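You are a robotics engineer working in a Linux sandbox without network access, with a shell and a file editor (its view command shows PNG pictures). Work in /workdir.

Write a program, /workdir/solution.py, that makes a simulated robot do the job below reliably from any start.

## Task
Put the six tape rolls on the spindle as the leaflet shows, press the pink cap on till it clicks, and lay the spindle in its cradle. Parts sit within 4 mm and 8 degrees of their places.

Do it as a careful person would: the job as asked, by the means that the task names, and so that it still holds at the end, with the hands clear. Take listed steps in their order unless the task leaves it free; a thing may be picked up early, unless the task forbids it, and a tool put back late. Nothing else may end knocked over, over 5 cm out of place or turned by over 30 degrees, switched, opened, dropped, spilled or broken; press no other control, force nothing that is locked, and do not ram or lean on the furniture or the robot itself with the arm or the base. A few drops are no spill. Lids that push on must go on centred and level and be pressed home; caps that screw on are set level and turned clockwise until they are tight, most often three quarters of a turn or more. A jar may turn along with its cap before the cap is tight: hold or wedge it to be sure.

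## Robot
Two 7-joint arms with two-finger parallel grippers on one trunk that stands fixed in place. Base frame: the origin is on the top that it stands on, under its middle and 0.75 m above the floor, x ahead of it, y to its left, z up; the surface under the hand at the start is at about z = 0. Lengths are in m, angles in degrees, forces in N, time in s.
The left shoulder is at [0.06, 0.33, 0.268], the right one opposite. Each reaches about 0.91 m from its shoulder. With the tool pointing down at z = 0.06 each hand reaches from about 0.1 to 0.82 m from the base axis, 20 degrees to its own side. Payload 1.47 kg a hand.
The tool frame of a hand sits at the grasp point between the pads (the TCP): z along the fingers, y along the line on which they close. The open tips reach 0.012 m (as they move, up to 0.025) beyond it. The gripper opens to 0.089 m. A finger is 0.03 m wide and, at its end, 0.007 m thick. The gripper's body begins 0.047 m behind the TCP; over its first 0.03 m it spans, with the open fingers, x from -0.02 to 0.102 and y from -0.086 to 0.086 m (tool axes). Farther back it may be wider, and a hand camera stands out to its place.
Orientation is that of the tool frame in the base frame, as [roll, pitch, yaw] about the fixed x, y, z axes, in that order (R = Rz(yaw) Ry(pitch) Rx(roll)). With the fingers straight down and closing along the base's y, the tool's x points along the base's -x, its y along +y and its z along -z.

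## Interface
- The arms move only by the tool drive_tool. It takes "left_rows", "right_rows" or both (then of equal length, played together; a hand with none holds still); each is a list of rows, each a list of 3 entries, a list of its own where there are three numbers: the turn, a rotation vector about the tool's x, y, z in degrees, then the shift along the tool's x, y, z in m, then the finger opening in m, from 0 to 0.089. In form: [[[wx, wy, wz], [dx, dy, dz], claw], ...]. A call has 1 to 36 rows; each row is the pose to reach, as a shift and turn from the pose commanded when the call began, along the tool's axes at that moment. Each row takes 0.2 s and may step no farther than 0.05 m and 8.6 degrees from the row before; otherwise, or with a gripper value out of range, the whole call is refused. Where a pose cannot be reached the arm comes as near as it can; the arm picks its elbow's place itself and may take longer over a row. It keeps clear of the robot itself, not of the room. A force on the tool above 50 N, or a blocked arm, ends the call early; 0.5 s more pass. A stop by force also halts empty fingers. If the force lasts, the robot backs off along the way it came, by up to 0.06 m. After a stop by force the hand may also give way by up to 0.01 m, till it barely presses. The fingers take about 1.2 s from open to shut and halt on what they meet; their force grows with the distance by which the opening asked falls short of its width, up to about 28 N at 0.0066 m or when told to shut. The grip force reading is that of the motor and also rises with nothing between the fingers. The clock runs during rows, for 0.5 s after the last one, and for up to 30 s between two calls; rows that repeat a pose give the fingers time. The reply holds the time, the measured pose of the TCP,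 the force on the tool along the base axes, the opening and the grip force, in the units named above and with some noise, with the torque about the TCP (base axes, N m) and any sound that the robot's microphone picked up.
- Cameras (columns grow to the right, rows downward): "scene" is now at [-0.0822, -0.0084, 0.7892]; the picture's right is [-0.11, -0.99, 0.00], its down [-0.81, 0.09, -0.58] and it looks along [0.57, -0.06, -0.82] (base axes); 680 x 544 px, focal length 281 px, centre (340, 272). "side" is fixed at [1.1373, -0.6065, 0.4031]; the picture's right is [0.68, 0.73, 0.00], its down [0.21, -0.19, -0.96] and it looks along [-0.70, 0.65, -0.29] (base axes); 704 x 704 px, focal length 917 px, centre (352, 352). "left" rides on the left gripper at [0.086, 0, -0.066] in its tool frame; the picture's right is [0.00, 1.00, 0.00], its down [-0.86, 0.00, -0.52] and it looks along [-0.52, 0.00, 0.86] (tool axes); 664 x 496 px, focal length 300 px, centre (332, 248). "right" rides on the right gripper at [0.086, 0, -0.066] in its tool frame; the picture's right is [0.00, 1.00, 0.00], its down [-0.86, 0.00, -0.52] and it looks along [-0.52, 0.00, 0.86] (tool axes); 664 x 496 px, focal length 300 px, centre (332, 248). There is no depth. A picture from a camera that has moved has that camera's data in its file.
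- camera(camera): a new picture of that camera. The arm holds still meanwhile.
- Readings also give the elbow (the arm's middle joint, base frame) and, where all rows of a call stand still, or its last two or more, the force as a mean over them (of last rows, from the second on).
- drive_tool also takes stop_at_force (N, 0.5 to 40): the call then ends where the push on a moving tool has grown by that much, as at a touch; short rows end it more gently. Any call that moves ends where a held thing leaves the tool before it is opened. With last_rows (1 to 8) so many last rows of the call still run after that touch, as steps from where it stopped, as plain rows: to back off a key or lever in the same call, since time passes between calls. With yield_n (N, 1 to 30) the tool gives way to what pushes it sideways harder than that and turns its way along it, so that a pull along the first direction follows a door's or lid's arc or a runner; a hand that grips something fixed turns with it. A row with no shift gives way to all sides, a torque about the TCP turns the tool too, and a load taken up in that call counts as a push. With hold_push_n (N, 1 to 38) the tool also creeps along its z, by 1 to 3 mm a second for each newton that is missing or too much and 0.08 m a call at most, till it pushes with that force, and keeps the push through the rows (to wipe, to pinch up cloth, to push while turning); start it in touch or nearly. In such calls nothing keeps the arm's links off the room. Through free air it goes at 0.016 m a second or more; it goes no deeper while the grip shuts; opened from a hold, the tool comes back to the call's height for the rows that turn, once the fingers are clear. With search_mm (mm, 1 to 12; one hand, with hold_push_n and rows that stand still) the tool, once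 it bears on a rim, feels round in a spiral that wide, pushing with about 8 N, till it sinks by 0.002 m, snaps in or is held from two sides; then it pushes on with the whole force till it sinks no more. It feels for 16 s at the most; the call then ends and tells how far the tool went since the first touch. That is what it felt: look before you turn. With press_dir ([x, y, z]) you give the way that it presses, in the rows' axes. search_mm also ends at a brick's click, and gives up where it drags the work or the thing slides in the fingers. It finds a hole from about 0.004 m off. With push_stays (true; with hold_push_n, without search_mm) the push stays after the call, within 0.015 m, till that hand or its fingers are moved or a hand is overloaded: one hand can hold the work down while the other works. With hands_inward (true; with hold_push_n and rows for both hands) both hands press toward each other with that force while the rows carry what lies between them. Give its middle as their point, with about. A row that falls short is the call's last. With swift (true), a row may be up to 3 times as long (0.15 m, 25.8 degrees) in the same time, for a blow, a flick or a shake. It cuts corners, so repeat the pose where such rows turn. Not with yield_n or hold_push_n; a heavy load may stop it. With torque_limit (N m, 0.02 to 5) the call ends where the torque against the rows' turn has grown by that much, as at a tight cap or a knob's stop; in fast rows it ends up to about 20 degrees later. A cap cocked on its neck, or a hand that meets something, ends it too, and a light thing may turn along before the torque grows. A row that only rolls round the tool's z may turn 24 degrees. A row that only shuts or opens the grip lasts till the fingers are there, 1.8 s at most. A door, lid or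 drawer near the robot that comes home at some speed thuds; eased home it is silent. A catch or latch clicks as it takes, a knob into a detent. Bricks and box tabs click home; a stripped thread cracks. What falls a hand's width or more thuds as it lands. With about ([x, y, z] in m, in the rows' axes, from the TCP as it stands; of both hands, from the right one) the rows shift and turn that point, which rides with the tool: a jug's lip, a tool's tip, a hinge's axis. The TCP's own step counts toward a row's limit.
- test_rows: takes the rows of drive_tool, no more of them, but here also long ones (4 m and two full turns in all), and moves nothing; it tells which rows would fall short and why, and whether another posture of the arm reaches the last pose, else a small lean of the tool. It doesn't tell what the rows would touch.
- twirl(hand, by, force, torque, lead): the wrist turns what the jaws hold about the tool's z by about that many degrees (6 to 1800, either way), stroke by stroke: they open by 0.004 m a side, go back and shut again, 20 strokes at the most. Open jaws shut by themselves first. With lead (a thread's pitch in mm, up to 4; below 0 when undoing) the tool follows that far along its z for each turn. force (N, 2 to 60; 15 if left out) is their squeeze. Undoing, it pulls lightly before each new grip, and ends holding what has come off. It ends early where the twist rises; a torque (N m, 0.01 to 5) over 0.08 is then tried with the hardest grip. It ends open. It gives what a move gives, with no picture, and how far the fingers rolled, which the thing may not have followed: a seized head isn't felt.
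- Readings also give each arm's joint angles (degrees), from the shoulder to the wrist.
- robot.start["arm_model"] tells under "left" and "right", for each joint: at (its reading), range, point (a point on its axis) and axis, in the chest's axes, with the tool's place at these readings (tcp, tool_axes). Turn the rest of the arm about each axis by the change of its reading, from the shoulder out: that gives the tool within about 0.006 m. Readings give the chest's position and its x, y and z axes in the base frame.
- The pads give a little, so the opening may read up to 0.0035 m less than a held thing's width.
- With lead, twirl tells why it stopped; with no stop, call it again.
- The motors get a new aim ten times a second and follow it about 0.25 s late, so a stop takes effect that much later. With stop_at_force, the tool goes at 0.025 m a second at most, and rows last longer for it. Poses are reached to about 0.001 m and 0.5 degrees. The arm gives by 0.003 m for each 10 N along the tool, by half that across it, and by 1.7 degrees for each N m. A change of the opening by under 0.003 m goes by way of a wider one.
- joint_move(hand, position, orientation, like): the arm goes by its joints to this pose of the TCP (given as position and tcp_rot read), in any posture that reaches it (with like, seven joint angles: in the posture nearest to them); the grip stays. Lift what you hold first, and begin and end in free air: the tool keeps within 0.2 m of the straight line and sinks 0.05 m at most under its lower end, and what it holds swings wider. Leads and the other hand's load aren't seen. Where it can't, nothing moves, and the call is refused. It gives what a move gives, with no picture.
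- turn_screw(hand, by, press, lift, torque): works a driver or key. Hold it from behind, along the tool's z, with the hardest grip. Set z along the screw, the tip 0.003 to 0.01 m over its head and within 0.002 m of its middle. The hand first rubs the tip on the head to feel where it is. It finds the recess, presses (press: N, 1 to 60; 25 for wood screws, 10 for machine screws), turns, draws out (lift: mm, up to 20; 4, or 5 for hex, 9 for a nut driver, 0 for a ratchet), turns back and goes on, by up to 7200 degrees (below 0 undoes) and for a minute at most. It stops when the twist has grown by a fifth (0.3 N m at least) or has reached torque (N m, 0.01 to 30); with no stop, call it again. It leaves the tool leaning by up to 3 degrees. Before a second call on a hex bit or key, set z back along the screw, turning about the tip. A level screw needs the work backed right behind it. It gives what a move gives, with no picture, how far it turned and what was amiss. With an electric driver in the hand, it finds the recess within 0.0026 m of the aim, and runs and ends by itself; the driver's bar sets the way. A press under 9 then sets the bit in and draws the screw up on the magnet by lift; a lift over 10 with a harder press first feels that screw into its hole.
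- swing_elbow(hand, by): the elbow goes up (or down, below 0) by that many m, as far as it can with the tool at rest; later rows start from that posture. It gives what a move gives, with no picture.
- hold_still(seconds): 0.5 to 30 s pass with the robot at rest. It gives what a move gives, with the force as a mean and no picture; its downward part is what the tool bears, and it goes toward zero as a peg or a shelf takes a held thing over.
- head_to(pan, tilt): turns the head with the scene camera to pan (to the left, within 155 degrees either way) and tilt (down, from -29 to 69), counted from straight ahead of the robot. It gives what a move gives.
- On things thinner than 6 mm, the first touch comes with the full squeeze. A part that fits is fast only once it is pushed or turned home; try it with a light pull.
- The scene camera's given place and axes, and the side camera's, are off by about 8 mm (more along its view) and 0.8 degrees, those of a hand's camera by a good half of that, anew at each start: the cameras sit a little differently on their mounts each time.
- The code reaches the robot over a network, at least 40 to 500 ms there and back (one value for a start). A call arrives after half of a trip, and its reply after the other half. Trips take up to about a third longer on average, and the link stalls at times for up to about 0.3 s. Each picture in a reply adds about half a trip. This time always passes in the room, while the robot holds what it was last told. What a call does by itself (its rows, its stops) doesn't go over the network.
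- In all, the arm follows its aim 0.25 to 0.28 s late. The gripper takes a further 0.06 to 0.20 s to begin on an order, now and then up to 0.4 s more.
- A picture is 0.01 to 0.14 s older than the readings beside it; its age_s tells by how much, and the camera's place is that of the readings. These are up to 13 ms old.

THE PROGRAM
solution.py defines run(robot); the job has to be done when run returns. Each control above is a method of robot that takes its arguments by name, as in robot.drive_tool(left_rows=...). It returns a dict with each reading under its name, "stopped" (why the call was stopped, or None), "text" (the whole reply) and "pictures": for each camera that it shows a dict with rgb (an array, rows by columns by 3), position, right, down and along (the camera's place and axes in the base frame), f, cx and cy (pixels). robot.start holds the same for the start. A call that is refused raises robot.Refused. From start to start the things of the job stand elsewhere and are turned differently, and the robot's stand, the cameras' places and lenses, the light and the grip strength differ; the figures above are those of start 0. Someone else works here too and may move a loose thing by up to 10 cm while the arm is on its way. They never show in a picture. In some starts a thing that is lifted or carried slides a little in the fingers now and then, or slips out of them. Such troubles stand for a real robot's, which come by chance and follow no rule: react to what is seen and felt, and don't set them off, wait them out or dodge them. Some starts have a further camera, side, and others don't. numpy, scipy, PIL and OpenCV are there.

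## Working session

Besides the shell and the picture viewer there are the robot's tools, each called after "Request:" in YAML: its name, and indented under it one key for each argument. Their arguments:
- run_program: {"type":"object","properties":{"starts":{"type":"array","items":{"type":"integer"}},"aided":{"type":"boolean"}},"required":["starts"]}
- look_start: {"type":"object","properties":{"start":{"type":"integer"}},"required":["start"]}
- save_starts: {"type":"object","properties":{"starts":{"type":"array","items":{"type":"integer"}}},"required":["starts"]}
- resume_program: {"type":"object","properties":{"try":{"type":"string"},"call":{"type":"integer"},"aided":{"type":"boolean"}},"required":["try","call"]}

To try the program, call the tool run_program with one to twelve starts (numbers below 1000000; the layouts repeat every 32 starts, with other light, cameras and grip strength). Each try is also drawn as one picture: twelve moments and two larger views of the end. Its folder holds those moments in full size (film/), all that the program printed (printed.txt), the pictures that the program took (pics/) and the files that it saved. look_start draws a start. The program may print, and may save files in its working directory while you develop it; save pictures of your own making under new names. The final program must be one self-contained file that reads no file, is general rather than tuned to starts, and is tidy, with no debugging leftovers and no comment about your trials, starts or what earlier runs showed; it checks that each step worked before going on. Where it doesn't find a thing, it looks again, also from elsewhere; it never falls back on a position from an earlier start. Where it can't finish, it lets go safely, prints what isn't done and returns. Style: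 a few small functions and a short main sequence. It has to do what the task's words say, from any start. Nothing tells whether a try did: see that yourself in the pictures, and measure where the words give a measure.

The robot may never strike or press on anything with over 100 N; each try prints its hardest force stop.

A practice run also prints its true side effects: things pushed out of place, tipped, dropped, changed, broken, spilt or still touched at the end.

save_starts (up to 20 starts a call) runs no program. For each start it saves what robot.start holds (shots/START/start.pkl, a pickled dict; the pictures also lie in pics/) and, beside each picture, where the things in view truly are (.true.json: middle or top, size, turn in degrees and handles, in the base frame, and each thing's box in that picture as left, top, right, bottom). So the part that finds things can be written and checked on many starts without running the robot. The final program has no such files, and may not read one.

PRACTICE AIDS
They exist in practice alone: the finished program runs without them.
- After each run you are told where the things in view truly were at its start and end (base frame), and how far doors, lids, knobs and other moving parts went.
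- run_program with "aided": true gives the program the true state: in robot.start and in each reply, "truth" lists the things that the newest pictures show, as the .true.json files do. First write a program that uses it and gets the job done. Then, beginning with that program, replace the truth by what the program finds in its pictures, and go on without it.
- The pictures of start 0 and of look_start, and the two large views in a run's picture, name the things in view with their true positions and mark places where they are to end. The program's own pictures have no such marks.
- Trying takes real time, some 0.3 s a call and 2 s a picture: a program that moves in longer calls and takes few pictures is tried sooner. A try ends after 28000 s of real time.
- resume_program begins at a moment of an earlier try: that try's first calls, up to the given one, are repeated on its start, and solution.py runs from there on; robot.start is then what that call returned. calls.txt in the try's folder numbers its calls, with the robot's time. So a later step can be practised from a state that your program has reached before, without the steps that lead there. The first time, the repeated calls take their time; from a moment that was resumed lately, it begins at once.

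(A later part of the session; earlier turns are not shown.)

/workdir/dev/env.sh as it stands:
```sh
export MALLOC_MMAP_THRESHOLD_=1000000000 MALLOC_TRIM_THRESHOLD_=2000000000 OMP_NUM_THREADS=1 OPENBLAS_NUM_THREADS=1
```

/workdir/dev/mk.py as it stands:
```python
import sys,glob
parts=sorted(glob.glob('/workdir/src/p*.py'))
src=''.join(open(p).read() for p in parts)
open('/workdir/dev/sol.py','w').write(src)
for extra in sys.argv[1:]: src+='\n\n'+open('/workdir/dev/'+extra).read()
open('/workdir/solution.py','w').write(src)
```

```bash
cd /workdir; cat src/p3*.py src/p4*.py
```

```text
# ---------------------------------------------------------------- seeing

WORKPLACE = np.array([[0.2, -0.52], [0.66, 0.52]])  # the part of the table that is searched, in x and y
BACK_STRIP = np.array([[0.1, -0.5], [0.4, 0.5]])  # and the part in which the leaflet is searched
LIKELY = 0.33  # the least support at which a thing still counts as being where it was
SURE = 0.45  # that at which it counts as found
CLEARLY = 0.6  # and that at which no better fit is looked for


def palette():
    """The colour number of each hue (degrees) and saturation (per cent)."""
    shades = [(number, *shade) for number, name in enumerate(SHADES) for shade in SHADES[name]]
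    numbers, hue, saturation = np.transpose(shades)
    hues, saturations = np.moveaxis(grid(np.arange(361), np.arange(101) / 100)[:, :, None], -1, 0)
    apart = abs(saturations * np.exp(1j * np.radians(hues)) - saturation * np.exp(1j * np.radians(hue)))
    return numbers[apart.argmin(-1)].astype(np.int8)


PALETTE = palette()


class View:
    """A picture of an arm's camera."""

    def __init__(self, arm, picture):
        self.arm, self.focal, self.centre = arm, picture["f"], np.array([picture["cx"], picture["cy"]])
        self.image = cv2.GaussianBlur(picture["rgb"].astype(np.float32), (0, 0), 0.7)
        self.nominal = shift(*picture["position"])
        axes = np.array([picture["right"], picture["down"], picture["along"]])
        self.nominal[:3, :3] = Rotation.from_matrix(axes.T).as_matrix()
        fingers = sum(self.cover(placed(arm.pose, grid(*box.T).reshape(-1, 3))) for box in finger_boxes(arm.opening))
        self.open = cv2.erode(np.uint8(fingers == 0), np.ones((11, 11), np.uint8), borderValue=0) > 0

    @property
    def pose(self):
        return self.nominal @ self.arm.mount

    def project(self, points):
        local = placed(inv(self.pose), points)
        return local[..., :2] / np.maximum(local[..., 2:], 1e-4) * self.focal + self.centre

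    def scale(self, thing):
        """Pixels for each mm of the thing."""
        return self.focal * MM / norm((self.pose - thing.pose)[:3, 3])

    def cover(self, points):
        """The mask of the pixels that the hull of these points covers."""
        mask = np.zeros(self.image.shape[:2], np.uint8)
        ahead = points[placed(inv(self.pose), points)[:, 2] > 0.01]
        return cv2.fillConvexPoly(mask, cv2.convexHull(self.project(ahead).astype(np.int32)), 1) if len(ahead) else mask

    def at(self, layer, points):
        """What a layer of the picture holds where these points show."""
        column, row = np.moveaxis(self.project(points) + 0.5, -1, 0)
        return layer[row.clip(0, layer.shape[0] - 1).astype(int), column.clip(0, layer.shape[1] - 1).astype(int)]

    @cached_property
    def colours(self):
        """The colour number of each pixel, -1 where the picture tells nothing."""
        hue, saturation, value = cv2.split(cv2.cvtColor(self.image * self.arm.gains, cv2.COLOR_RGB2HSV))
        colours = PALETTE[hue.round().astype(int), (100 * saturation).round().astype(int)]
        return np.where(self.open & (value > 25), colours, np.int8(-1))

    def suits(self, thing, points):
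        """Whether the picture has one of the thing's colours where these points show."""
        return np.array([name in thing.colours for name in SHADES] + [False])[self.at(self.colours, points)]

    @cached_property
    def edginess(self):
        """For each pixel, the edge near it: its strength (0 to 1) times cos and sin of twice its normal's angle."""
        across, down = (cv2.Sobel(np.log(self.image + 20), -1, *order) / 8 for order in ((1, 0), (0, 1)))
        doubled = np.stack([across ** 2 - down ** 2, 2 * across * down], -1).sum(2)
        strength = (across ** 2 + down ** 2).sum(2, keepdims=True)
        return doubled / (strength + 0.003) * self.open[..., None]

    def shown(self, points, covers):
        """The numbers of the points that lie in the picture and are hidden by none of these things."""
        shown, eye = np.flatnonzero(self.at(self.open, points)), self.pose[:3, 3]
        rays = points[:, None] + (eye - points[:, None]) * np.geomspace(0.004, 0.8, 50)[:, None]
        for cover in covers:
            shown = shown[(cover.distance(rays[shown], within=0) > -0.1 * MM).all(1)]
        return shown

    def contour(self, thing, others):
        """The points of the thing's edges that show here (in its frame), and the edges' normals in the picture."""
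        points, directions = thing.outline(self.pose[:3, 3])
        world = placed(thing.pose, points)
        shown = self.shown(world, [thing, *others])
        shown = shown[np.unique(self.project(world[shown]) // 2.5, axis=0, return_index=True)[1]]  # none twice
        along = self.project(placed(thing.pose, points + 0.1 * MM * directions)) - self.project(world)
        return points[shown], unit(along[shown, ::-1] * [-1, 1])

    def edges(self, points, normals, reach):
        """How far (pixels) along each normal the nearest clear edge lies, and how clear it is (0 to 1)."""
        steps = np.arange(-reach - 1, reach + 1.1, 0.5)
        pixels = self.project(points)[:, None] + steps[:, None] * normals[:, None]
        beside = normals[:, None, ::-1] * [-1, 1]
        profile = np.mean([cv2.remap(self.image, (pixels + side * beside).astype(np.float32), None, cv2.INTER_CUBIC,
                                     borderMode=cv2.BORDER_REPLICATE) for side in (-1, 0, 1)], 0)
        slope = norm(profile[:, 2:] - profile[:, :-2], axis=2)
        before, middle, after, steps = slope[:, :-2], slope[:, 1:-1], slope[:, 2:], steps[2:-2]
        peaks = np.minimum(middle, 40) * ((middle >= before) & (middle >= after))
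        best = np.arange(len(points)), (peaks * np.exp(-(steps / reach) ** 2)).argmax(1)
        fine = 0.25 * (before - after) / np.minimum(before - 2 * middle + after, -1e-6)
        return steps[best[1]] + fine[best].clip(-0.25, 0.25), (peaks[best] / 12).clip(0, 1)

    def leverage(self, points, normals, frame):
        """How far (pixels) the points move along their normals for each unit of a twist in this frame."""
        local = placed(inv(self.pose), points)
        push = np.c_[normals, -(normals * local[:, :2]).sum(1) / local[:, 2]] * self.focal / local[:, 2:]
        push = push @ self.pose[:3, :3].T @ frame[:3, :3]
        return np.c_[push, np.radians(np.cross(placed(inv(frame), points), push))]


def search(thing, views, backdrop=None, region=WORKPLACE):
    """Yield the poses on the table at which the thing's colours fill its shape best, and not its surroundings."""
    step = 0.004 if np.ptp(thing.bounds) < 0.2 else 0.01
    top = max(placed(lie, thing.corners)[:, 2].max() for lie in thing.lies)
    cells = grid(np.arange(0, top + step, step), *(np.arange(*ends, step) for ends in region.T))[..., [1, 2, 0]]
    printed = placed(backdrop.pose, backdrop.outline(np.zeros(3))[0]) if backdrop else np.zeros((0, 3))
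    seen = np.array([view.at((view.colours >= 0) & (view.cover(printed) == 0), cells) for view in views])
    suited = seen & [view.suits(thing, cells) for view in views]
    rim, (_, rows, columns, _) = int(2 * abs(thing.bounds).max() / step) + 4, cells.shape
    shares = np.pad((suited.sum(0) / (seen.sum(0) + 0.5)) ** 2, [(0, 0), (rim, rim), (rim, rim)], "edge")

    def share(points):
        steps = (points / step).round().astype(int)
        return sum(shares[max(z, 0), rim + x:, rim + y:][:rows, :columns] for x, y, z in steps) / len(points)

    scores, shell = [], thing.scatter(step, 3 * step)
    for lie in thing.lies:
        inside, outside = placed(lie, thing.filling), placed(lie, shell)
        beside = outside[(outside[:, 2] > inside[:, 2].min()) & (outside[:, 2] < inside[:, 2].max())]
        scores.append(share(inside) - share(beside[:150]))
    scores = np.array(scores)
    for tried in range(1, 9):
        lie, x, y = np.unravel_index(scores.argmax(), scores.shape)
        yield shift(*cells[0, x, y]) @ thing.lies[lie]
        scores[:, max(x - tried, 0):x + tried + 1, max(y - tried, 0):y + tried + 1] = -1


def nudge(thing, views, slack, others, chance):
    """Try poses around the thing's pose, ever closer, and keep the one that suits edges and colours best."""
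    start, total = thing.pose, np.zeros(6)
    for spread in (1, 0.6, 0.35, 0.2):
        steps = total + chance.normal(size=(500, 6)) * spread * (slack > 0)
        steps[0] = total
        poses, score = start @ twist(steps * slack), -0.004 * (steps ** 2).sum(1)
        for view in views:
            points, normals = view.contour(thing, others)
            points, (x, y) = points[::len(points) // 150 + 1], normals[::len(points) // 150 + 1].T
            blur = max(1, spread * view.scale(thing))
            edginess = cv2.GaussianBlur(view.edginess, (0, 0), blur) * blur ** 0.5
            edges = view.at(edginess, placed(poses, points)) * np.c_[x * x - y * y, 2 * x * y]
            score += edges.sum((1, 2)) / (len(points) + 10)
            score += 0.5 * view.suits(thing, placed(poses, thing.filling[:80])).mean(1)
        total, thing.pose = steps[score.argmax()], poses[score.argmax()]


def align(thing, views, slack, others=(), reaches=(2, 1.2, 0.7, 0.4, 0), mount_slack=np.zeros(6)):
    """Move the thing, and the cameras on their mounts, till its outline lies on edges within these reaches (mm)."""
    slack, total = np.r_[slack, mount_slack], np.zeros(12)
    for reach in np.maximum(np.median([view.scale(thing) for view in views]) * np.array(reaches), 2):
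        rows = [np.zeros((0, 14))]
        for view in views:
            points, normals = view.contour(thing, others)
            if len(points):
                points = placed(thing.pose, points)
                rows.append(np.c_[view.leverage(points, normals, thing.pose), -view.leverage(points, normals, view.pose),
                                  np.transpose(view.edges(points, normals, reach))])
        rows, step = np.vstack(rows), np.zeros(12)
        leverage, offset, clarity = rows[:, :12] * slack, rows[:, 12], rows[:, 13]
        for _ in range(6):
            weighted = leverage.T * clarity / (1 + ((offset - leverage @ step) * 4 / reach) ** 2)
            step = np.linalg.solve(weighted @ leverage + np.eye(12), weighted @ offset - total)
        total += step
        thing.pose = thing.pose @ twist((step * slack)[:6])
        views[0].arm.mount = views[0].arm.mount @ twist((step * slack)[6:])
    return (clarity * (abs(offset - leverage @ step) < 0.8)).sum() / (len(offset) + 10)


def colour_share(thing, views, others):
    """The share of the thing that shows in its proper colour."""
    points = placed(thing.pose, thing.filling)
    suits = np.concatenate([view.suits(thing, points[view.shown(points, others)]) for view in views])
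    return (suits.sum() + 4) / (len(suits) + 8)


def slack_of(*limits):
    """How far a pose may be off in the thing's own frame, from three shifts in mm and three turns."""
    return np.array(limits) * [MM, MM, MM, 1, 1, 1]


def measure(thing, views, slack, others=(), offsets=(0,)):
    """Refine the thing's pose. Returns how well the pictures bear it out, from 0 to 1.

    Further fits begin at these offsets (mm) along its z, and at the best fit so far, till a clear one comes twice.
    """
    def fit(bonus=0):
        support = align(thing, views, slack / 3, others) * min(1, colour_share(thing, views, others) / 0.4)
        return support + bonus, support, thing.pose

    start, chance, best = thing.pose, np.random.default_rng(0), fit(bonus=0.05)
    for offset, afresh in product(offsets, (True, False)):
        thing.pose = start @ shift(z=offset * MM) if afresh else best[2]
        nudge(thing, views, slack, others, chance)
        new = fit()
        twice, best = norm((new[2] - best[2])[:3, 3]) < 0.7 * MM, max(best, new, key=lambda result: result[0])
        if twice and best[1] > CLEARLY:
            break
    _, support, thing.pose = best
    return support


def calibrate(arms, views, mat):
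    """Balance the cameras on the mat's colour, then find the mat and the cameras' true places on the hands."""
    middle = grid(np.linspace(0.36, 0.54, 12), np.linspace(-0.15, 0.15, 20), [0]).reshape(-1, 3)
    own = {arm: [view for view in views if view.arm is arm] for arm in arms}
    for arm in arms:
        rgb = np.vstack([view.at(view.image, middle)[view.at(view.open, middle)] for view in own[arm]]) + 1
        arm.gains = np.float32(MAT_RGB / np.median(rgb / rgb.mean(1, keepdims=True), axis=0))
    for mat.pose in search(mat, views):
        for arm in arms:
            arm.mount = np.eye(4)
        if all(align(mat, own[arm], slack_of(8, 8, 0.5, 0, 0, 2), (), (32, 24, 17, 13, 9, 5, 3, 2, 0),
                     slack_of(6, 6, 8, 1, 1, 1)) > 0.45 for arm in arms):
            return
    raise Trouble("the mat was not found")


def find(thing, views, leaflet, others, hints):
    """Look for the thing at the hinted poses, then all over the workplace. Its pose is None if it was not seen."""
    found = [(SURE, None)]
    for thing.pose in chain(hints, search(thing, views, leaflet)):
        nearness = [view.at(view.open, placed(thing.pose, thing.corners)).mean() * view.scale(thing) for view in views]
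        nearest = [views[number] for number in np.argsort(nearness)[-6:]]
        found.append((measure(thing, nearest, slack_of(3, 3, 3, 9, 9, 5), others), thing.pose))
        if found[-1][0] > CLEARLY:
            break
    thing.pose = max(found, key=lambda result: result[0])[1]


def find_leaflet(leaflet, views):
    """The leaflet is found by its foot, which stands out against the table."""
    foot = Prism([(0, 0), (40, 0), (40, 12), (6, 12)], *leaflet.bounds[:, 0] / MM)
    for leaflet.pose in search(Thing("foot", ["white"], [foot], leaflet.lies), views, region=BACK_STRIP):
        if measure(leaflet, views, slack_of(15, 8, 0, 0, 0, 2)) > 0.25:
            return
    leaflet.pose = None


# ---------------------------------------------------------------- the arms

WIDE_OPEN = 0.089
FINGER_GAP = 0.016  # how much wider than a thing the fingers open
STANDOFF = shift(z=-0.06)  # from where the hand goes straight in to a grasp


class Arm:
    """One arm with its hand, its camera, and the thing that it holds."""

    def __init__(self, robot, side, sounds):
        self.robot, self.side, self.sign, self.sounds = robot, side, 1 if side == "left" else -1, sounds
        self.reading, self.load, self.grip = robot.start, None, None
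        self.aim, self.claw = self.pose, WIDE_OPEN  # the pose and the opening that were last commanded
        self.mount, self.gains = np.eye(4), None  # the camera's true place on the hand, and its colour balance
        model, chest = robot.start["arm_model"][side], np.array(robot.start["chest position"])
        self.zero, self.limits = np.array(model["at"]), np.array(model["range"])
        self.points, self.axes = model["point"] + chest, unit(np.array(model["axis"]))
        self.tool = shift(*model["tcp"] + chest)
        self.tool[:3, :3] = Rotation.from_matrix(np.transpose(model["tool_axes"])).as_matrix()

    def read(self, name):
        return np.array(self.reading[f"{self.side}_{name}"])

    @property
    def opening(self):
        return float(self.read("gripper_width"))

    @property
    def pose(self):
        pose = shift(*self.read("position"))
        pose[:3, :3] = Rotation.from_euler("xyz", self.read("tcp_rot"), degrees=True).as_matrix()
        return pose

    def links(self, joints):
        """For rows of joint angles: a point on each joint's axis, the axes, and the tool's pose."""
        link, points, axes = np.tile(np.eye(4), (len(joints), 1, 1)), [], []
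        for point, axis, angles in zip(self.points, self.axes, (joints - self.zero).T):
            points.append(placed(link, point[None])[:, 0])
            axes.append(link[:, :3, :3] @ axis)
            link = link @ shift(*point) @ turn(*np.outer(axis, angles)) @ shift(*-point)
        return np.stack(points, 1), np.stack(axes, 1), link @ self.tool

    def first_guess(self, poses, swing):
        """Elbow-up joint angles for these poses, with the first joint swung inward from the wrist's bearing."""
        x, y, _ = (poses[:, :3, 3] - 0.25 * poses[:, :3, 2] - self.points[0]).T
        bearing = -self.sign * np.degrees(np.arctan2(y, x))
        across = poses[:, :3, 1]
        roll = bearing + self.sign * np.degrees(np.arctan2(across[:, 0], -across[:, 1]))
        return np.stack(np.broadcast_arrays(bearing + swing, 10, 0, 110, 0, 60, roll), 1).astype(float)

    def solve(self, poses, joints):
        """The joint angles that reach the poses with the first joint kept, and how near its limits each set is."""
        joints = joints.copy()
        for _ in range(25):
            points, axes, tool = self.links(joints)
            error = np.c_[(poses - tool)[:, :3, 3], 0.3 * np.radians(turn_of(poses @ inv(tool)))]
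            effect = np.concatenate([np.cross(axes, tool[:, None, :3, 3] - points), 0.3 * axes], 2)[:, 1:]
            step = np.linalg.solve(effect @ effect.swapaxes(1, 2) + 1e-4 * np.eye(6), effect @ error[..., None])[..., 0]
            joints[:, 1:] += np.degrees(step / np.maximum(1, abs(step).max(1, keepdims=True) / 0.4))
        joints[:, 6] = (joints[:, 6] + 180) % 360 - 180
        spare = np.minimum(joints - self.limits[:, 0], self.limits[:, 1] - joints).min(1)
        spare = np.minimum(spare, 130 - abs(joints[:, [2, 4]]).max(1))
        return joints, np.where(norm(error, axis=1) < 0.001, spare, -1)

    def balls(self, joints):
        """Middles of the balls of 0.055 m radius that cover the arm's links."""
        points, axes, _ = self.links(joints)
        _, shoulder, upper, elbow, wrist, _, flange = np.moveaxis(points, 1, 0)
        _, inward, up, outward, ahead, across, down = np.moveaxis(-self.sign * axes, 1, 0)
        bends = np.stack([shoulder + 0.08 * inward, shoulder + 0.08 * inward + 0.15 * up, shoulder + 0.21 * up, upper,
                          elbow, elbow - 0.08 * outward, wrist - 0.25 * ahead - 0.05 * outward, wrist - 0.18 * ahead,
                          wrist - 0.06 * across, wrist, flange - 0.1 * down, flange - 0.02 * down], 1)
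        return np.concatenate([bends, (bends[:, 1:] + bends[:, :-1]) / 2], 1)

    def outfit(self):
        """Points on the hand and on what it holds in the tool frame, and the room that each is to keep."""
        points, room = hand_points(self.opening)
        if self.load:
            held = placed(self.grip, self.load.outline(np.zeros(3))[0][::5])
            return np.vstack([points, held]), np.r_[room, np.full(len(held), MM)]
        return points, room

    def note(self, reading):
        """Take in a reply. Returns why the move was stopped, if it was."""
        self.reading = reading
        self.sounds += re.findall("snap|pop", str(reading.get("heard")))
        if reading["stopped"] or norm((self.aim - self.pose)[:3, 3]) > 0.003:
            self.aim = self.pose
        if self.load and self.opening < self.load.width - 0.008:
            lost, self.load = self.load, None
            lost.pose = None
            raise Trouble(f"the {lost.name} is not in the fingers")
        if self.load:
            self.load.pose = self.pose @ self.grip
        return reading["stopped"]

    def play(self, steps, **options):
        rows = [[step[3:], step[:3], self.claw] for step in np.asarray(steps, float).tolist()]
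        reading = self.robot.drive_tool(**{f"{self.side}_rows": rows}, **options)
        self.aim = self.aim @ twist(steps[-1])
        return self.note(reading)

    def way_to(self, pose):
        way = inv(self.aim) @ pose
        return np.r_[way[:3, 3], turn_of(way)]

    def drive(self, pose):
        """Go straight to a pose through free air, easing in and out."""
        way = self.way_to(pose)
        count = min(int(1.6 * max(norm(way[:3]) / 0.025, norm(way[3:]) / 6)) + 2, 35)
        shares = (1 - np.cos(np.linspace(0, np.pi, count + 1)[1:])) / 2
        if stop := self.play(np.outer(np.r_[shares, 1], way)):
            raise Trouble(f"the {self.side} arm was stopped: {stop}")

    def creep(self, pose, force, stride=0.004):
        """Go slowly to a pose, or till the tool meets this force. Returns whether it met it."""
        way = self.way_to(pose)
        count = min(int(max(norm(way[:3]) / stride, norm(way[3:]) / 3)) + 1, 35)
        return bool(self.play(np.outer(np.r_[1:count + 1, count] / count, way), stop_at_force=force))

    def set_fingers(self, opening):
        self.claw = opening
        self.play(np.zeros((2, 6)))

    def grab(self, thing):
        self.set_fingers(0)
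        self.load, self.grip = thing, levelled(inv(self.pose) @ thing.pose, (0, 1, 0)) @ turn(z=90)

    def release(self):
        """Open the fingers and draw back from the load."""
        opening, self.load = self.load.width + FINGER_GAP, None
        self.set_fingers(opening)
        self.drive(self.pose @ STANDOFF)

    def swing_to(self, joints):
        pose = self.links(joints[None])[2][0]
        angles = Rotation.from_matrix(pose[:3, :3]).as_euler("xyz", degrees=True)
        reading = self.robot.joint_move(hand=self.side, position=pose[:3, 3].tolist(), orientation=angles.tolist(),
                                        like=joints.tolist())
        self.aim = pose
        if stop := self.note(reading):
            raise Trouble(f"the {self.side} arm was stopped: {stop}")

    def look(self):
        self.note(self.robot.hold_still(seconds=0.5))
        return View(self, self.robot.camera(camera=self.side)["pictures"][self.side])

    def holding(self, pose):
        """The tool's pose that puts the load at this pose."""
        return pose @ inv(self.grip)
```

```bash
cd /workdir; cat src/p5*.py
```

```text
# ---------------------------------------------------------------- moving among the things

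LANE = (-0.27, 0.55)  # each arm keeps between these distances to its own side of the trunk
PARK = (0.44, 0.37, 0.3, 0, 0)  # x, y to the arm's side, z, yaw to the arm's side, pitch
LOOKOUTS = np.array([(0.42, 0.18, 0.3, -170, 0), (0.46, 0.06, 0.26, -90, 0), (0.55, 0.14, 0.26, 0, 0),
                     (0.43, 0.02, 0.22, 30, 25), (0.44, 0.28, 0.28, 90, 0)])
ELSEWHERE = np.outer([0, 1, -1], [0.015, 0.03, -0.01, 20, 5])  # how the lookouts change from survey to survey
SLIDES = np.array([0, 0.09, -0.09, 0.18, -0.18, 0.27, -0.27])  # where a load is looked for, in shares of its length


class Bench:
    """Both arms and all the things, as last seen."""

    def __init__(self, robot):
        self.sounds = []  # the snaps and pops that were heard
        self.arms, self.things = [Arm(robot, side, self.sounds) for side in ("left", "right")], catalogue()
        self.mounted = []  # the colours of the rolls that are on the spindle
        self.setbacks = 0  # how often the step at hand has failed

    def __getitem__(self, key):
        if self.things[key].pose is None:
            raise Trouble(f"the {self.things[key].name} was not found")
        return self.things[key]

    @property
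    def clicked(self):
        return self.sounds[-1:] == ["snap"]

    def holder(self, thing):
        return next((arm for arm in self.arms if arm.load is thing), None)

    def known(self, *ignored):
        return [thing for thing in self.things.values() if thing.pose is not None and thing not in ignored]

    def standing(self, *ignored):
        return [thing for thing in self.known(*ignored) if not self.holder(thing)]

    def covers(self, thing):
        """The things that may hide some of this one."""
        return self.known(thing, self.things["mat"], self.things["leaflet"])

    def sits(self, key, base, seat):
        """Whether a round thing is let go at this pose on the base thing, however it is turned about its axis."""
        thing, base = self.things[key], self.things[base]
        if thing.pose is None or base.pose is None or self.holder(thing):
            return False
        off = inv(base.pose @ seat) @ thing.pose
        return norm(off[:2, 3]) < 0.003 and abs(off[2, 3]) < 0.004 and norm(off[:2, 2]) < 0.1

    def resting(self, thing):
        """The thing's pose, raised by as much as it seems to sink into the mat or the table."""
        edges = placed(thing.pose, thing.outline(np.zeros(3))[0])
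        return shift(z=-min(self["mat"].distance(edges).min(), edges[:, 2].min(), 0)) @ thing.pose

    def crowding(self, points, margin, wanted, ignored=None, arm=None):
        """A cost for each way (points by stops): 0 with the wanted room beyond the margin, endless without the margin."""
        reach = np.max(margin) + wanted
        x, y, z = np.moveaxis(points, -1, 0)
        low, high = (np.stack([end(x, -1), end(y, -1), end(z, -1)], -1) for end in (np.min, np.max))
        walls = [z, arm.sign * y - LANE[0], LANE[1] - arm.sign * y] if arm else [z]
        rooms = [(wall - margin).min(-1) for wall in walls]
        for thing in self.standing(ignored):
            corners = placed(thing.pose, thing.corners)
            near = ((corners.max(0) + reach > low) & (corners.min(0) - reach < high)).all(-1)
            rooms.append(np.full(near.shape, wanted))
            rooms[-1][near] = (thing.distance(points[near], reach) - margin).min(-1)
        rooms = np.min(rooms, -1)
        return np.where(rooms.min(0) > 0, 2 * (np.clip(1 - rooms / wanted, 0, 1) ** 2).sum(0), np.inf)

    def above(self, arm, poses, extra=0):
        """The poses, raised till the hand and its load pass over everything but the leaflet."""
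        tops = [placed(thing.pose, thing.corners)[:, 2].max() for thing in self.standing(self.things["leaflet"])]
        lowest = placed(poses, arm.outfit()[0])[..., 2].min(-1)
        return shift(z=np.maximum(max(tops, default=0.15) + 0.03 + extra - lowest, 0)) @ poses

    def hand_cost(self, poses, thing):
        """How tight it is for the hand to come to these grasps of a thing, from above or from its standoff.

        After setbacks it makes do with less room, so that the fingers may brush past a neighbour.
        """
        cost, leeway = np.where(poses[:, 2, 2] < -0.1, 0, np.inf), np.clip(self.setbacks - 1, 0, 5) * MM
        way = [poses, poses @ shift(z=-0.03), poses @ STANDOFF, shift(z=0.05) @ poses,
               shift(z=0.05) @ poses @ STANDOFF, shift(z=0.1) @ poses]
        for stops, opening in ((poses[:, None], thing.width), (np.stack(way, 1), thing.width + FINGER_GAP)):
            free, (points, room) = np.isfinite(cost), hand_points(opening)
            tightness = self.crowding(placed(stops[free], points), room - leeway, 0.015 + leeway, thing)
            cost[free] = np.maximum(cost[free], tightness)
        return cost

    def postures(self, arm, poses, entries, cost=0):
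        """For each pose, a cost and the best joint angles above its entry, from which it is reached straight."""
        cost, joints = cost + np.zeros(len(poses)), np.zeros((len(poses), 7))
        free = np.flatnonzero(np.isfinite(cost))
        if len(free):
            swings = np.repeat([0, 20, 40, -20], len(free))
            low, high = (np.tile(each, (4, 1, 1)) for each in (poses[free], self.above(arm, entries[free])))
            upper, upper_spare = arm.solve(high, arm.first_guess(high, swings))
            back, back_spare = arm.solve(low @ STANDOFF, upper)
            lower, lower_spare = arm.solve(low, back)
            spare = np.min([upper_spare, back_spare, lower_spare], 0)
            strain = np.where(spare > 6, np.clip(1 - spare / 35, 0, 1) ** 2 * 2, np.inf)
            strain += abs(swings) / 100 + np.clip(25 - upper[:, 0], 0, None) / 30 + abs(lower[:, 1]) / 100
            strain += self.crowding(np.stack([*map(arm.balls, (upper, back, lower))], 1), 0.055, 0.04, arm=arm)
            strain += abs(upper - arm.read("joint angles")).max(1) / 600
            strain += np.random.default_rng(self.setbacks).uniform(0, self.setbacks / 2, len(strain))
            best = strain.reshape(4, -1).argmin(0) * len(free) + np.arange(len(free))
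            cost[free], joints[free] = cost[free] + strain[best], upper[best]
        return cost, joints

    def travel(self, arm, joints):
        """Rise, then swing to these joint angles' pose, at a height at which the whole way is free."""
        goal, (points, room) = arm.links(joints[None])[2], arm.outfit()
        for extra in (0, 0.04, 0.1, 0.16):
            ends = self.above(arm, np.array([arm.pose, goal[0]]), extra)
            first, last = arm.solve(ends, np.array([arm.read("joint angles"), joints]))[0]
            way = np.linspace(first, last, 16)
            if np.isfinite(self.crowding(placed(arm.links(way)[2], points)[None], room + 0.012, 0.01)):
                if ends[0, 2, 3] > arm.pose[2, 3] + 0.003:
                    arm.drive(ends[0])
                with suppress(arm.robot.Refused):
                    for leg in np.linspace(first, last, int(abs(last - first).max() / 100) + 2)[1:]:
                        arm.swing_to(leg)
                    return
        raise Trouble(f"the {arm.side} arm has no free way")

    def station(self, arm, x, y, z, yaw, pitch):
        pose = (shift(x, arm.sign * y, z) @ hand_down(arm.sign * yaw, pitch))[None]
        cost, joints = self.postures(arm, pose, pose)
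        if np.isfinite(cost[0]) and norm(arm.way_to(pose[0])[:3]) > 0.005:
            self.travel(arm, joints[0])

    def park(self, busy=None):
        """Bring the arms to their own sides, the one that is farther in first."""
        for arm in sorted(self.arms, key=lambda arm: arm.sign * arm.pose[1, 3]):
            if arm is not busy:
                self.station(arm, *PARK)

    def plan_grasp(self, thing, goals):
        """The arm, grasp and joint angles with which a thing is best picked up to be put at one of these poses."""
        likings, grasps = (np.array(column) for column in zip(*thing.grasps))
        grasps = turn(z=AROUND + 4 * self.setbacks) @ grasps[:, None]
        picks, puts = (thing.pose @ grasps).reshape(-1, 4, 4), (goals @ grasps[:, :, None]).reshape(-1, 4, 4)
        pick_room, put_room, plans = self.hand_cost(picks, thing), self.hand_cost(puts, thing), []
        for arm in self.arms:
            put_cost = self.postures(arm, puts, puts, put_room)[0].reshape(len(grasps), -1).min(1)
            cost = pick_room + np.repeat(likings + put_cost, len(AROUND))
            cost, joints = self.postures(arm, picks, picks @ STANDOFF, cost)
            plans.append((cost.min(), arm, grasps.reshape(-1, 4, 4)[cost.argmin()], joints[cost.argmin()]))
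        cost, *plan = min(plans, key=lambda plan: plan[0])
        if not np.isfinite(cost):
            raise Trouble(f"no hand can get at the {thing.name}")
        return plan

    def take(self, thing, goals):
        """Pick a thing up in such a way that it can be put at one of these poses. Returns the arm."""
        if self.holder(thing):
            return self.holder(thing)
        thing.pose = levelled(self.resting(thing))
        arm, grasp, joints = self.plan_grasp(thing, goals)
        self.park(busy=arm)
        self.travel(arm, joints)
        arm.claw = thing.width + FINGER_GAP
        self.check(thing, arm.look(), slack_of(2, 2, 1, 3, 3, 0))
        arm.drive(thing.pose @ grasp @ STANDOFF)
        for short in (0.03, 0):
            self.check(thing, arm.look(), slack_of(2, 2, 1, 3, 3, 0))
            if arm.creep(thing.pose @ grasp @ shift(z=-short), 5):
                arm.drive(arm.pose @ shift(z=-0.03))
                raise Trouble(f"the fingers met something at the {thing.name}")
        arm.grab(thing)
        arm.creep(shift(z=0.02) @ arm.pose, 15)
        return arm

    def check(self, thing, view, slack, least=LIKELY, offsets=(0, 0, 0)):
        """Measure a thing anew in a close picture."""
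        before = thing.pose
        if measure(thing, [view], slack, self.covers(thing), offsets) < least:
            thing.pose = before
            raise Trouble(f"the {thing.name} is not where it should be")

    def sight(self, arm, base, slack):
        """Measure how the load sits in the fingers, in which it may have slid, and the base thing if enough shows."""
        view, length = arm.look(), np.ptp(arm.load.bounds[:, 2]) / MM
        self.check(arm.load, view, slack_of(4, 0.5, 4, 1, 6, 0), offsets=length * SLIDES)
        arm.grip = inv(arm.pose) @ arm.load.pose
        if len(view.contour(base, self.covers(base))[0]) > 50:
            self.check(base, view, slack)

    def bring(self, arm, base, goals):
        """Carry the load to above one of these poses on the base thing. Returns that pose."""
        goals = (goals[:, None] @ turn(z=AROUND)).reshape(-1, 4, 4)
        puts = arm.holding(base.pose @ goals)
        cost, joints = self.postures(arm, puts, puts, self.hand_cost(puts, arm.load))
        if not np.isfinite(cost.min()):
            raise Trouble(f"the {arm.load.name} cannot be brought to the {base.name} as it is held")
        self.park(busy=arm)
        self.travel(arm, joints[cost.argmin()])
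        return goals[cost.argmin()]

    def set_aside(self, thing):
        """Put a thing on one of the roomiest spots of the mat."""
        mat, spots = self["mat"], grid(np.linspace(0, 0.09, 4), np.linspace(-0.19, 0.19, 13), [0]).reshape(-1, 3)
        points = placed(mat.pose, spots + [0, 0, 0.02])
        room = np.min([other.distance(points, 1) for other in self.standing(thing, mat)], 0)
        goals = (shift(*spots[np.argsort(room)[-2:]].T)[:, None] @ thing.rests).reshape(-1, 4, 4)
        arm = self.take(thing, mat.pose @ goals)
        put = arm.holding(mat.pose @ self.bring(arm, mat, goals))
        arm.drive(shift(z=0.03) @ put)
        arm.creep(shift(z=-0.002) @ put, 3, 0.003)
        arm.release()

    def free_hands(self):
        for arm in self.arms:
            if arm.load:
                self.set_aside(arm.load)

    def look_round(self, attempt):
        """Pictures of the table from each free hand."""
        views, free = [], [arm for arm in self.arms if not arm.load]
        for arm in free:
            arm.set_fingers(min(arm.opening + FINGER_GAP, WIDE_OPEN))
        self.park()
        for arm in free:
            arm.set_fingers(WIDE_OPEN)
            for lookout in (*LOOKOUTS + ELSEWHERE[attempt % 3], PARK):
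                self.station(arm, *lookout)
                views.append(arm.look())
        return views

    def locate(self, key, views, hints=()):
        thing = self.things[key]
        if not self.holder(thing):
            hints = [pose for pose in (thing.pose, *hints) if pose is not None]
            find(thing, views, self["leaflet"], self.covers(thing), hints)

    def survey(self, attempt):
        """Find all things, from other places at each attempt."""
        views, things = self.look_round(attempt), self.things
        if things["socket"].pose is None:
            calibrate(self.arms, views, things["mat"])
            things["socket"].pose = things["mat"].pose @ shift(x=SOCKET_X * MM)
        find_leaflet(things["leaflet"], views)
        self.locate("cradle", views)
        if self.clicked:
            return self.locate("rack", views)
        things["rack"].pose = None
        self.locate("spindle", views)
        on_spindle = self.sits("spindle", "socket", IN_SOCKET)
        self.mounted = self.mounted if on_spindle else []
        for colour, seat in SEATS.items():
            if colour not in self.mounted:
                heights = np.arange(seat, 66, 9) * MM
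                self.locate(colour, views, things["spindle"].pose @ shift(z=heights) if on_spindle else ())
```

```bash
cd /workdir; cat src/p6*.py
```

```text
# ---------------------------------------------------------------- the job

ATTEMPTS = 12
STAYS = slack_of(1, 1, 0.3, 0, 0, 0)  # how far off the socket may be
SWAYS = slack_of(1.5, 1.5, 0.3, 1, 1, 0)  # and the spindle in the socket
STANDS = slack_of(2, 2, 0.5, 1, 1, 1.5)  # and the cradle
SETTLES = slack_of(1.5, 1.5, 2, 2, 2, 0)  # and a thing that was let go
PECKS = np.array([(0, 0), (0, 0), (1.2, 0), (-1.2, 0), (0, 1.2), (0, -1.2), (1.6, 1.6), (-1.6, -1.6), (1.6, -1.6),
                  (-1.6, 1.6)]) * MM  # where a part is tried, from where it seems to fit


def height_on(base, thing):
    return (inv(base.pose) @ thing.pose)[2, 3]


def slide_on(bench, thing, base, goals, entry, slack):
    """Fetch a thing and lower it to a goal on the base thing; the two first meet with it at the height `entry`."""
    arm = bench.take(thing, base.pose @ goals)
    goal = bench.bring(arm, base, goals)

    def at(height, peck=(0, 0)):
        return arm.holding(base.pose @ shift(*peck, height - goal[2, 3]) @ goal)

    bench.sight(arm, base, slack)
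    for peck in PECKS:
        arm.creep(at(entry + 0.008), 6)
        bench.sight(arm, base, slack)
        arm.creep(at(entry + 0.003, peck), 6)
        arm.creep(at(entry - 0.007, peck), 6, 0.0012)
        if height_on(base, thing) < entry - 0.005:
            arm.creep(at(goal[2, 3], peck), 5, 0.002)
            bench.sight(arm, base, slack)
            if height_on(base, thing) < goal[2, 3] + 0.005:
                return arm
    raise Trouble(f"the {thing.name} does not go in")


def confirm(bench, arm, key, base, seat):
    """See that a thing that was let go has come to rest at its seat on the base thing."""
    thing = bench[key]
    thing.pose = bench[base].pose @ seat
    bench.check(thing, arm.look(), SETTLES, SURE)
    if not bench.sits(key, base, seat):
        raise Trouble(f"the {thing.name} has not settled")
    bench.setbacks = 0


def stand_spindle(bench):
    """Clear the socket's surroundings and stand the spindle in it, flange down."""
    if bench.sits("spindle", "socket", IN_SOCKET):
        return
    for colour in SEATS:
        if norm((bench[colour].pose - bench["socket"].pose)[:2, 3]) < 0.06:
            bench.set_aside(bench[colour])
    arm = slide_on(bench, bench["spindle"], bench["socket"], IN_SOCKET[None], IN_SOCKET[2, 3] + 0.014, STAYS)
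    arm.release()
    confirm(bench, arm, "spindle", "socket", IN_SOCKET)


def thread(bench, colour):
    """Slide a roll onto the spindle as far as the palm allows; it glides the rest of the way."""
    seat = shift(z=SEATS[colour] * MM)
    if not bench.sits(colour, "spindle", seat):
        goals = shift(z=max(SEATS[colour] + 1, 11) * MM) @ EITHER_SIDE_UP
        arm = slide_on(bench, bench[colour], bench["spindle"], goals, 0.055, SWAYS)
        arm.release()
        confirm(bench, arm, colour, "spindle", seat)
    bench.mounted.append(colour)


def press_cap(bench):
    """Slide the cap onto the spindle's pin and press ever harder till it clicks. All parts then move as one."""
    goals = shift(z=(SEATS["pink"] + 7) * MM) @ EITHER_SIDE_UP
    arm = slide_on(bench, bench["pink"], bench["spindle"], goals, 0.072, SWAYS)
    for force in (10, 14, 18, 23, 29, 36):
        if not bench.clicked:
            arm.creep(shift(z=-0.02) @ arm.aim, force, 0.0008)
    if not bench.clicked:
        arm.release()
        raise Trouble("the cap has not clicked home")
    bench.things["rack"].pose = bench["spindle"].pose
    for key in ("spindle", *SEATS):
        bench.things[key].pose = None
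    arm.release()
    confirm(bench, arm, "rack", "socket", IN_SOCKET)


def lay_down(bench):
    """Lift the loaded spindle out of the socket and lay its pins in the cradle's slots."""
    if bench.sits("rack", "cradle", IN_CRADLE):
        return
    goals = shift(z=-MM) @ turn(z=[0, 180]) @ IN_CRADLE
    arm = slide_on(bench, bench["rack"], bench["cradle"], goals, 0.076, STANDS)
    arm.release()
    confirm(bench, arm, "rack", "cradle", IN_CRADLE)


def assemble(bench):
    """Do what is still to be done."""
    if not bench.clicked:
        stand_spindle(bench)
        for colour in ROLLS[len(bench.mounted):]:
            thread(bench, colour)
        press_cap(bench)
    lay_down(bench)
    if not bench.clicked:
        raise Trouble("the cap has come loose")


def run(robot):
    bench, troubles = Bench(robot), (Trouble, robot.Refused)
    for attempt in range(ATTEMPTS):
        try:
            bench.survey(attempt)
            if bench.setbacks > 2:
                bench.free_hands()
            assemble(bench)
            break
        except troubles as trouble:
            print(f"Setback: {trouble}.")
            bench.setbacks += 1
    else:
        missing = [f"{colour} roll" for colour in ROLLS[len(bench.mounted):]] + ["cap"] * (not bench.clicked)
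        print(f"Not done: the spindle is not in its cradle. Not fitted: {', '.join(missing) or 'nothing'}.")
    for last_step in (bench.free_hands, bench.park):
        with suppress(*troubles):
            last_step()
```

```bash
cd /workdir/dev && python3 mk.py hooks.py && tail -3 ../solution.py && ls /workdir/runs | tail -8
```

```text
            J=I[j:j+24]; J+=[0*J[0]]*(-len(J)%6); cv2.imwrite('fits%d.png'%(j//24),np.vstack([np.hstack(J[i:i+6]) for i in range(0,len(J),6)])[...,::-1])
        _pk.dump(_S['meas'],open('meas.pkl','wb')); _pk.dump((robot.start,_S['calls']),open('calls.pkl','wb'))
ATTEMPTS=7
014_start19
014_start21
014_start9
016_start12
017_start34
017_start39
017_start41
017_start50
```

Request:
run_program:
  starts: [32,38,44,47]
  aided: true

```text
start 32: the program ran to its end; ended at 804 s after 370 calls; force stops 0; side effects: none; picture: runs/018_start32/film.png
truly, at the start (base frame, m): wooden cradle middle [0.54, -0.013, 0.036], turned 59.0 degrees; tape spindle middle [0.442, -0.145, 0.025], turned -159.0 degrees; red tape roll middle [0.356, 0.174, 0.016], turned -28.0 degrees; orange tape roll middle [0.333, -0.219, 0.016], turned 116.0 degrees; yellow tape roll middle [0.618, -0.139, 0.008], turned -96.0 degrees; green tape roll middle [0.495, -0.311, 0.013], turned -26.0 degrees; blue tape roll middle [0.435, 0.052, 0.016], turned -7.0 degrees; purple tape roll middle [0.549, 0.13, 0.016], turned -133.0 degrees; end cap middle [0.459, 0.229, 0.01], turned -120.0 degrees; rack leaflet middle [0.18, -0.045, 0.133], turned 92.0 degrees; tape board middle [0.45, -0.04, 0.012], turned 90.0 degrees
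truly, at the end (base frame, m): wooden cradle middle [0.54, -0.013, 0.036], turned 59.0 degrees; tape spindle middle [0.54, -0.014, 0.052], turned -31.0 degrees; red tape roll middle [0.559, 0.019, 0.051], turned -31.0 degrees; orange tape roll middle [0.552, 0.007, 0.051], turned 149.0 degrees; yellow tape roll middle [0.543, -0.008, 0.051], turned -31.0 degrees; green tape roll middle [0.535, -0.021, 0.051], turned -31.0 degrees; blue tape roll middle [0.527, -0.034, 0.051], turned -31.0 degrees; purple tape roll middle [0.52, -0.047, 0.051], turned 149.0 degrees; end cap middle [0.514, -0.056, 0.052], turned 149.0 degrees; tape board middle [0.45, -0.04, 0.012], turned 90.0 degrees
Setback: the pink cap is not where it should be.

start 38: the program ran to its end; ended at 852 s after 394 calls; force stops 0; side effects: none; picture: runs/018_start38/film.png
truly, at the start (base frame, m): wooden cradle middle [0.391, -0.197, 0.036], turned -152.0 degrees; tape spindle middle [0.35, 0.268, 0.075], turned 4.0 degrees; red tape roll middle [0.526, 0.189, 0.016], turned -47.0 degrees; orange tape roll middle [0.317, 0.184, 0.015], turned 145.0 degrees; yellow tape roll middle [0.577, 0.281, 0.016], turned 64.0 degrees; green tape roll middle [0.557, -0.291, 0.008], turned 178.0 degrees; blue tape roll middle [0.492, -0.053, 0.016], turned 0.0 degrees; purple tape roll middle [0.352, 0.091, 0.016], turned 48.0 degrees; end cap middle [0.472, 0.044, 0.012], turned 1.0 degrees; tape board middle [0.45, 0.06, 0.012], turned 90.0 degrees; rack leaflet middle [0.175, 0.06, 0.133], turned 90.0 degrees
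truly, at the end (base frame, m): wooden cradle middle [0.391, -0.197, 0.036], turned -151.0 degrees; tape spindle middle [0.392, -0.198, 0.052], turned 119.0 degrees; red tape roll middle [0.358, -0.216, 0.051], turned 119.0 degrees; orange tape roll middle [0.371, -0.209, 0.051], turned 119.0 degrees; yellow tape roll middle [0.386, -0.201, 0.051], turned -62.0 degrees; green tape roll middle [0.399, -0.193, 0.051], turned 119.0 degrees; blue tape roll middle [0.412, -0.186, 0.051], turned -61.0 degrees; purple tape roll middle [0.426, -0.179, 0.051], turned -61.0 degrees; end cap middle [0.436, -0.174, 0.052], turned 119.0 degrees; tape board middle [0.45, 0.06, 0.012], turned 90.0 degrees
Setback: the spindle is not in the fingers.

start 44: the program ran to its end; ended at 666 s after 313 calls; force stops 0; side effects: none; picture: runs/018_start44/film.png
truly, at the start (base frame, m): wooden cradle middle [0.516, -0.04, 0.036], turned 90.0 degrees; tape spindle middle [0.481, -0.187, 0.075], turned 46.0 degrees; red tape roll middle [0.609, 0.134, 0.008], turned 15.0 degrees; orange tape roll middle [0.63, 0.058, 0.008], turned 120.0 degrees; yellow tape roll middle [0.595, -0.029, 0.012], turned -91.0 degrees; green tape roll middle [0.593, -0.235, 0.013], turned 101.0 degrees; blue tape roll middle [0.328, -0.25, 0.016], turned -89.0 degrees; purple tape roll middle [0.629, -0.105, 0.008], turned -135.0 degrees; end cap middle [0.315, 0.027, 0.011], turned -100.0 degrees; rack leaflet middle [0.175, 0.033, 0.133], turned 91.0 degrees; tape board middle [0.45, -0.04, 0.012], turned 90.0 degrees
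truly, at the end (base frame, m): wooden cradle middle [0.516, -0.04, 0.036], turned 90.0 degrees; tape spindle middle [0.516, -0.04, 0.052], turned 0.0 degrees; red tape roll middle [0.516, -0.002, 0.051], turned 0.0 degrees; orange tape roll middle [0.516, -0.018, 0.051], turned 180.0 degrees; yellow tape roll middle [0.516, -0.034, 0.051], turned 0.0 degrees; green tape roll middle [0.517, -0.049, 0.051], turned -180.0 degrees; blue tape roll middle [0.517, -0.064, 0.051], turned 0.0 degrees; purple tape roll middle [0.516, -0.079, 0.051], turned -180.0 degrees; end cap middle [0.516, -0.09, 0.052], turned -180.0 degrees; tape board middle [0.45, -0.04, 0.012], turned 90.0 degrees

start 47: the program ran to its end; ended at 599 s after 319 calls; force stops 0; side effects: none; picture: runs/018_start47/film.png
truly, at the start (base frame, m): wooden cradle middle [0.466, -0.084, 0.036], turned 89.0 degrees; tape spindle middle [0.322, -0.003, 0.075], turned 166.0 degrees; red tape roll middle [0.348, 0.172, 0.016], turned -36.0 degrees; orange tape roll middle [0.402, -0.298, 0.016], turned -4.0 degrees; yellow tape roll middle [0.503, -0.204, 0.016], turned 40.0 degrees; green tape roll middle [0.329, -0.207, 0.016], turned 154.0 degrees; blue tape roll middle [0.533, -0.333, 0.008], turned -177.0 degrees; purple tape roll middle [0.37, -0.116, 0.016], turned -129.0 degrees; end cap middle [0.591, -0.03, 0.009], turned -134.0 degrees; rack leaflet middle [0.172, -0.014, 0.133], turned 91.0 degrees; tape board middle [0.45, -0.04, 0.012], turned 90.0 degrees
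truly, at the end (base frame, m): wooden cradle middle [0.466, -0.084, 0.036], turned 90.0 degrees; tape spindle middle [0.466, -0.083, 0.052], turned 179.0 degrees; red tape roll middle [0.465, -0.122, 0.051], turned 179.0 degrees; orange tape roll middle [0.465, -0.105, 0.051], turned -1.0 degrees; yellow tape roll middle [0.466, -0.09, 0.051], turned 0.0 degrees; green tape roll middle [0.466, -0.075, 0.051], turned 180.0 degrees; blue tape roll middle [0.466, -0.06, 0.051], turned 180.0 degrees; purple tape roll middle [0.466, -0.045, 0.051], turned 179.0 degrees; end cap middle [0.466, -0.033, 0.052], turned 179.0 degrees; tape board middle [0.45, -0.04, 0.012], turned 90.0 degrees
```

```bash
cd /workdir/dev && . ./env.sh && python3 st.py 018; grep -n -B14 -A3 TROUBLE ../runs/018_start38/dev.log | cut -c1-200; grep -n -B8 -A3 TROUBLE ../runs/018_start32/dev.log | cut -c1-200
```

```text
018_start32 END cpu 184 leaflet 36 y 591 
      [press_cap] TROUBLE the pink cap is not where it should be
018_start38 END cpu 233 leaflet 28 y 643 
      [stand_spindle] TROUBLE the spindle is not in the fingers
018_start44 END cpu 182 leaflet 25 y 610 
018_start47 END cpu 174 leaflet 26 y 637 
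cradle1 12 median 0.65 lowest [0.54, 0.55, 0.62, 0.63, 0.64, 0.64, 0.65, 0.65]
cradleN 6 median 0.77 lowest [0.72, 0.72, 0.76, 0.77, 0.78, 0.79]
leafletN 6 median 0.51 lowest [0.44, 0.48, 0.48, 0.51, 0.52, 0.52]
loaded spindle1 32 median 0.68 lowest [0.49, 0.51, 0.56, 0.57, 0.58, 0.6, 0.6, 0.61]
pink cap1 26 median 0.83 lowest [0.0, 0.64, 0.66, 0.7, 0.73, 0.74, 0.75, 0.75]
pink capN 9 median 0.87 lowest [0.0, 0.01, 0.02, 0.85, 0.87, 0.88, 0.89, 0.9]
roll1 171 median 0.81 lowest [0.6, 0.61, 0.64, 0.64, 0.66, 0.67, 0.68, 0.69]
rollN 30 median 0.82 lowest [0.73, 0.73, 0.75, 0.75, 0.76, 0.76, 0.78, 0.78]
socket1 4 median 0.82 lowest [0.78, 0.8, 0.82, 0.89]
spindle1 114 median 0.67 lowest [0.45, 0.55, 0.56, 0.57, 0.57, 0.58, 0.58, 0.59]
spindleN 6 median 0.72 lowest [0.65, 0.67, 0.72, 0.72, 0.74, 0.79]
48-  #64 139.7 l drive {'stop_at_force': 3} [449.8 248.6  33.9] w45.4 F [-0.3  0.6  0.6] q [ 29   9 -16 144   6  28 -37]  y429 L50 stopped in row 12 (left hand): touch 
49-  #65 141.3 l drive  [449.8 248.6  33.9] w60.7 F [-0.6 -0.4  0.4] q [ 29   9 -16 144   6  28 -37]  y429 L50  
50-  #66 143.3 l drive  [450.  247.3  95. ] w60.7 F [ 0.  -0.2 -0.1] q [ 29  -1 -17 142   0  39 -33]  y454 L50  
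51-  #67 150.6 l drive  [449.8 247.3 192.3] w60.7 F [-0.6 -0.7  0.2] q [ 28 -11 -16 135  -4  57 -30]  y479 L49  
52-  #68 151.9 l joint  [361.6 245.3 195.9] w60.7 F [-0.6 -0.1 -0.3] q [ 24 -16   0 137 -12  75 -32] dq1 y469 L44  
53-    M1 spindle sup 0.77 col 0.98 moved [-0.1 -0.4 -0.1] [0.3 0.  0. ] err [ 0.6 -1.  -0.2] tilt 0.3/0
54-  #71 155.8 l drive  [361.8 245.7 164.4] w44.7 F [ 0.1  0.3 -0.4] q [ 24 -13   0 140 -13  69 -31]  y464 L44  
55-    M1 spindle sup 0.78 col 0.98 moved [-0.1  0.1  0. ] [ 0.1  0.1 -0. ] err [ 0.4 -0.9 -0.2] tilt 0.4/0
56-  #74 160.7 l drive {'stop_at_force': 5} [358.1 254.4 137.2] w44.7 F [ 0.7  0.1 -0.6] q [ 23 -11  -1 144 -14  64 -30]  y462 L43  
57-    M1 spindle sup 0.78 col 0.98 moved [ 0.1 -0.2 -0.4] [ 0.1  0.  -0. ] err [ 0.6 -1.1 -0.6] tilt 0.5/0
58-  #77 165.4 l drive {'stop_at_force': 5} [352.8 263.  107.2] w44.7 F [-1.5  0.8 -0.4] q [ 23  -9  -1 148 -15  58 -30]  y459 L42  
59-  #78 167.3 l drive  [353.1 262.8 107.5] w28.2 F [-0.1  0.5  1.4] q [ 23  -9  -1 147 -16  59 -29]  y458 L42  
60-  #79 169.5 l drive {'stop_at_force': 15} [352.5 262.1 127.6] w28.2 F [ 0.3  0.5 -0.7] q [ 23 -12  -1 146 -15  62 -30]  y463 L42  
61-  #80 172.1 l drive  [352.2 262.  192.8] w0.0 F [-0.6 -0.8 -0.6] q [ 23 -18   0 140 -13  74 -33]  y475 L42  
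62:TROUBLE the spindle is not in the fingers
63-  #81 173.7 l drive  [352.2 261.8 192.9] w16.0 F [ 0.3 -0.2 -0.6] q [ 23 -18   0 140 -13  74 -33]  y475 L42  
64-  #82 174.9 r drive  [ 440.5 -369.4  300.2] w88.9 F [ 0.1 -0.7 -1.6] q [ 13 -20 -16 124  -6  75  -1]  y491 L77  
65-  #83 177.0 l joint  [440.2 370.4 300.1] w16.0 F [0.4 0.4 0. ] q [ 32 -22 -32 124 -12  76   5] dq2 y524 L53  
217-  #254 558.9 l drive  [390.7 -39.9 192.6] w60.8 F [-0.2 -0.5  0.5] q [ 47   7   2 114   0  59 -27]  y373 L110  
218-    M1 purple roll sup 0.87 col 0.74 moved [-0.  -0.   0.2] [-0.   0.1  0. ] err [-1.5  0.2  0.3] tilt 0.3/0
219-== press_cap cpu 132
220-  #257 568.2 l joint  [455.7 120.4 200.5] w60.8 F [-0.1  0.7 -0.4] q [ 33  -2 -10 125  13  58  24] dq7 y445 L92  
221-  #258 570.3 l joint  [457.8 259.8 198.3] w60.8 F [0.4 0.4 0.4] q [ 31 -12 -33 136  25  57  75] dq2 y497 L89  
222-    M1 pink cap sup 0.70 col 0.98 moved [-0.2  0.4 -0. ] [-0.  -0.5  0. ] err [-0.6 -0.7 -0.4] tilt 15.6/16
223-  #261 575.3 l drive  [458.7 261.   86.7] w58.0 F [ 0.  -0.4  0.1] q [ 32   5 -33 140  44  47  54]  y454 L89  
224-    M1 pink cap sup 0.00 col 0.02 moved [0.2 0.  0.1] [ 0.1  0.  -0. ] err [-76.5 -55.9   5.7] tilt 15.6/0
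225:TROUBLE the pink cap is not where it should be
226-  #264 579.8 l drive  [458.7 261.   86.8] w74.0 F [-0.4 -0.3  0.3] q [ 32   5 -33 140  44  47  54]  y454 L89  
227-  #265 581.4 r drive  [ 439.9 -369.9  300.2] w76.5 F [-0.5  0.9  0.3] q [ 13 -20 -16 124  -6  75  -1]  y490 L37  
228-  #266 584.3 l drive  [458.6 261.  195.5] w74.0 F [-1.1  0.3  0.3] q [ 30 -11 -32 135  26  58  73]  y494 L86  
```

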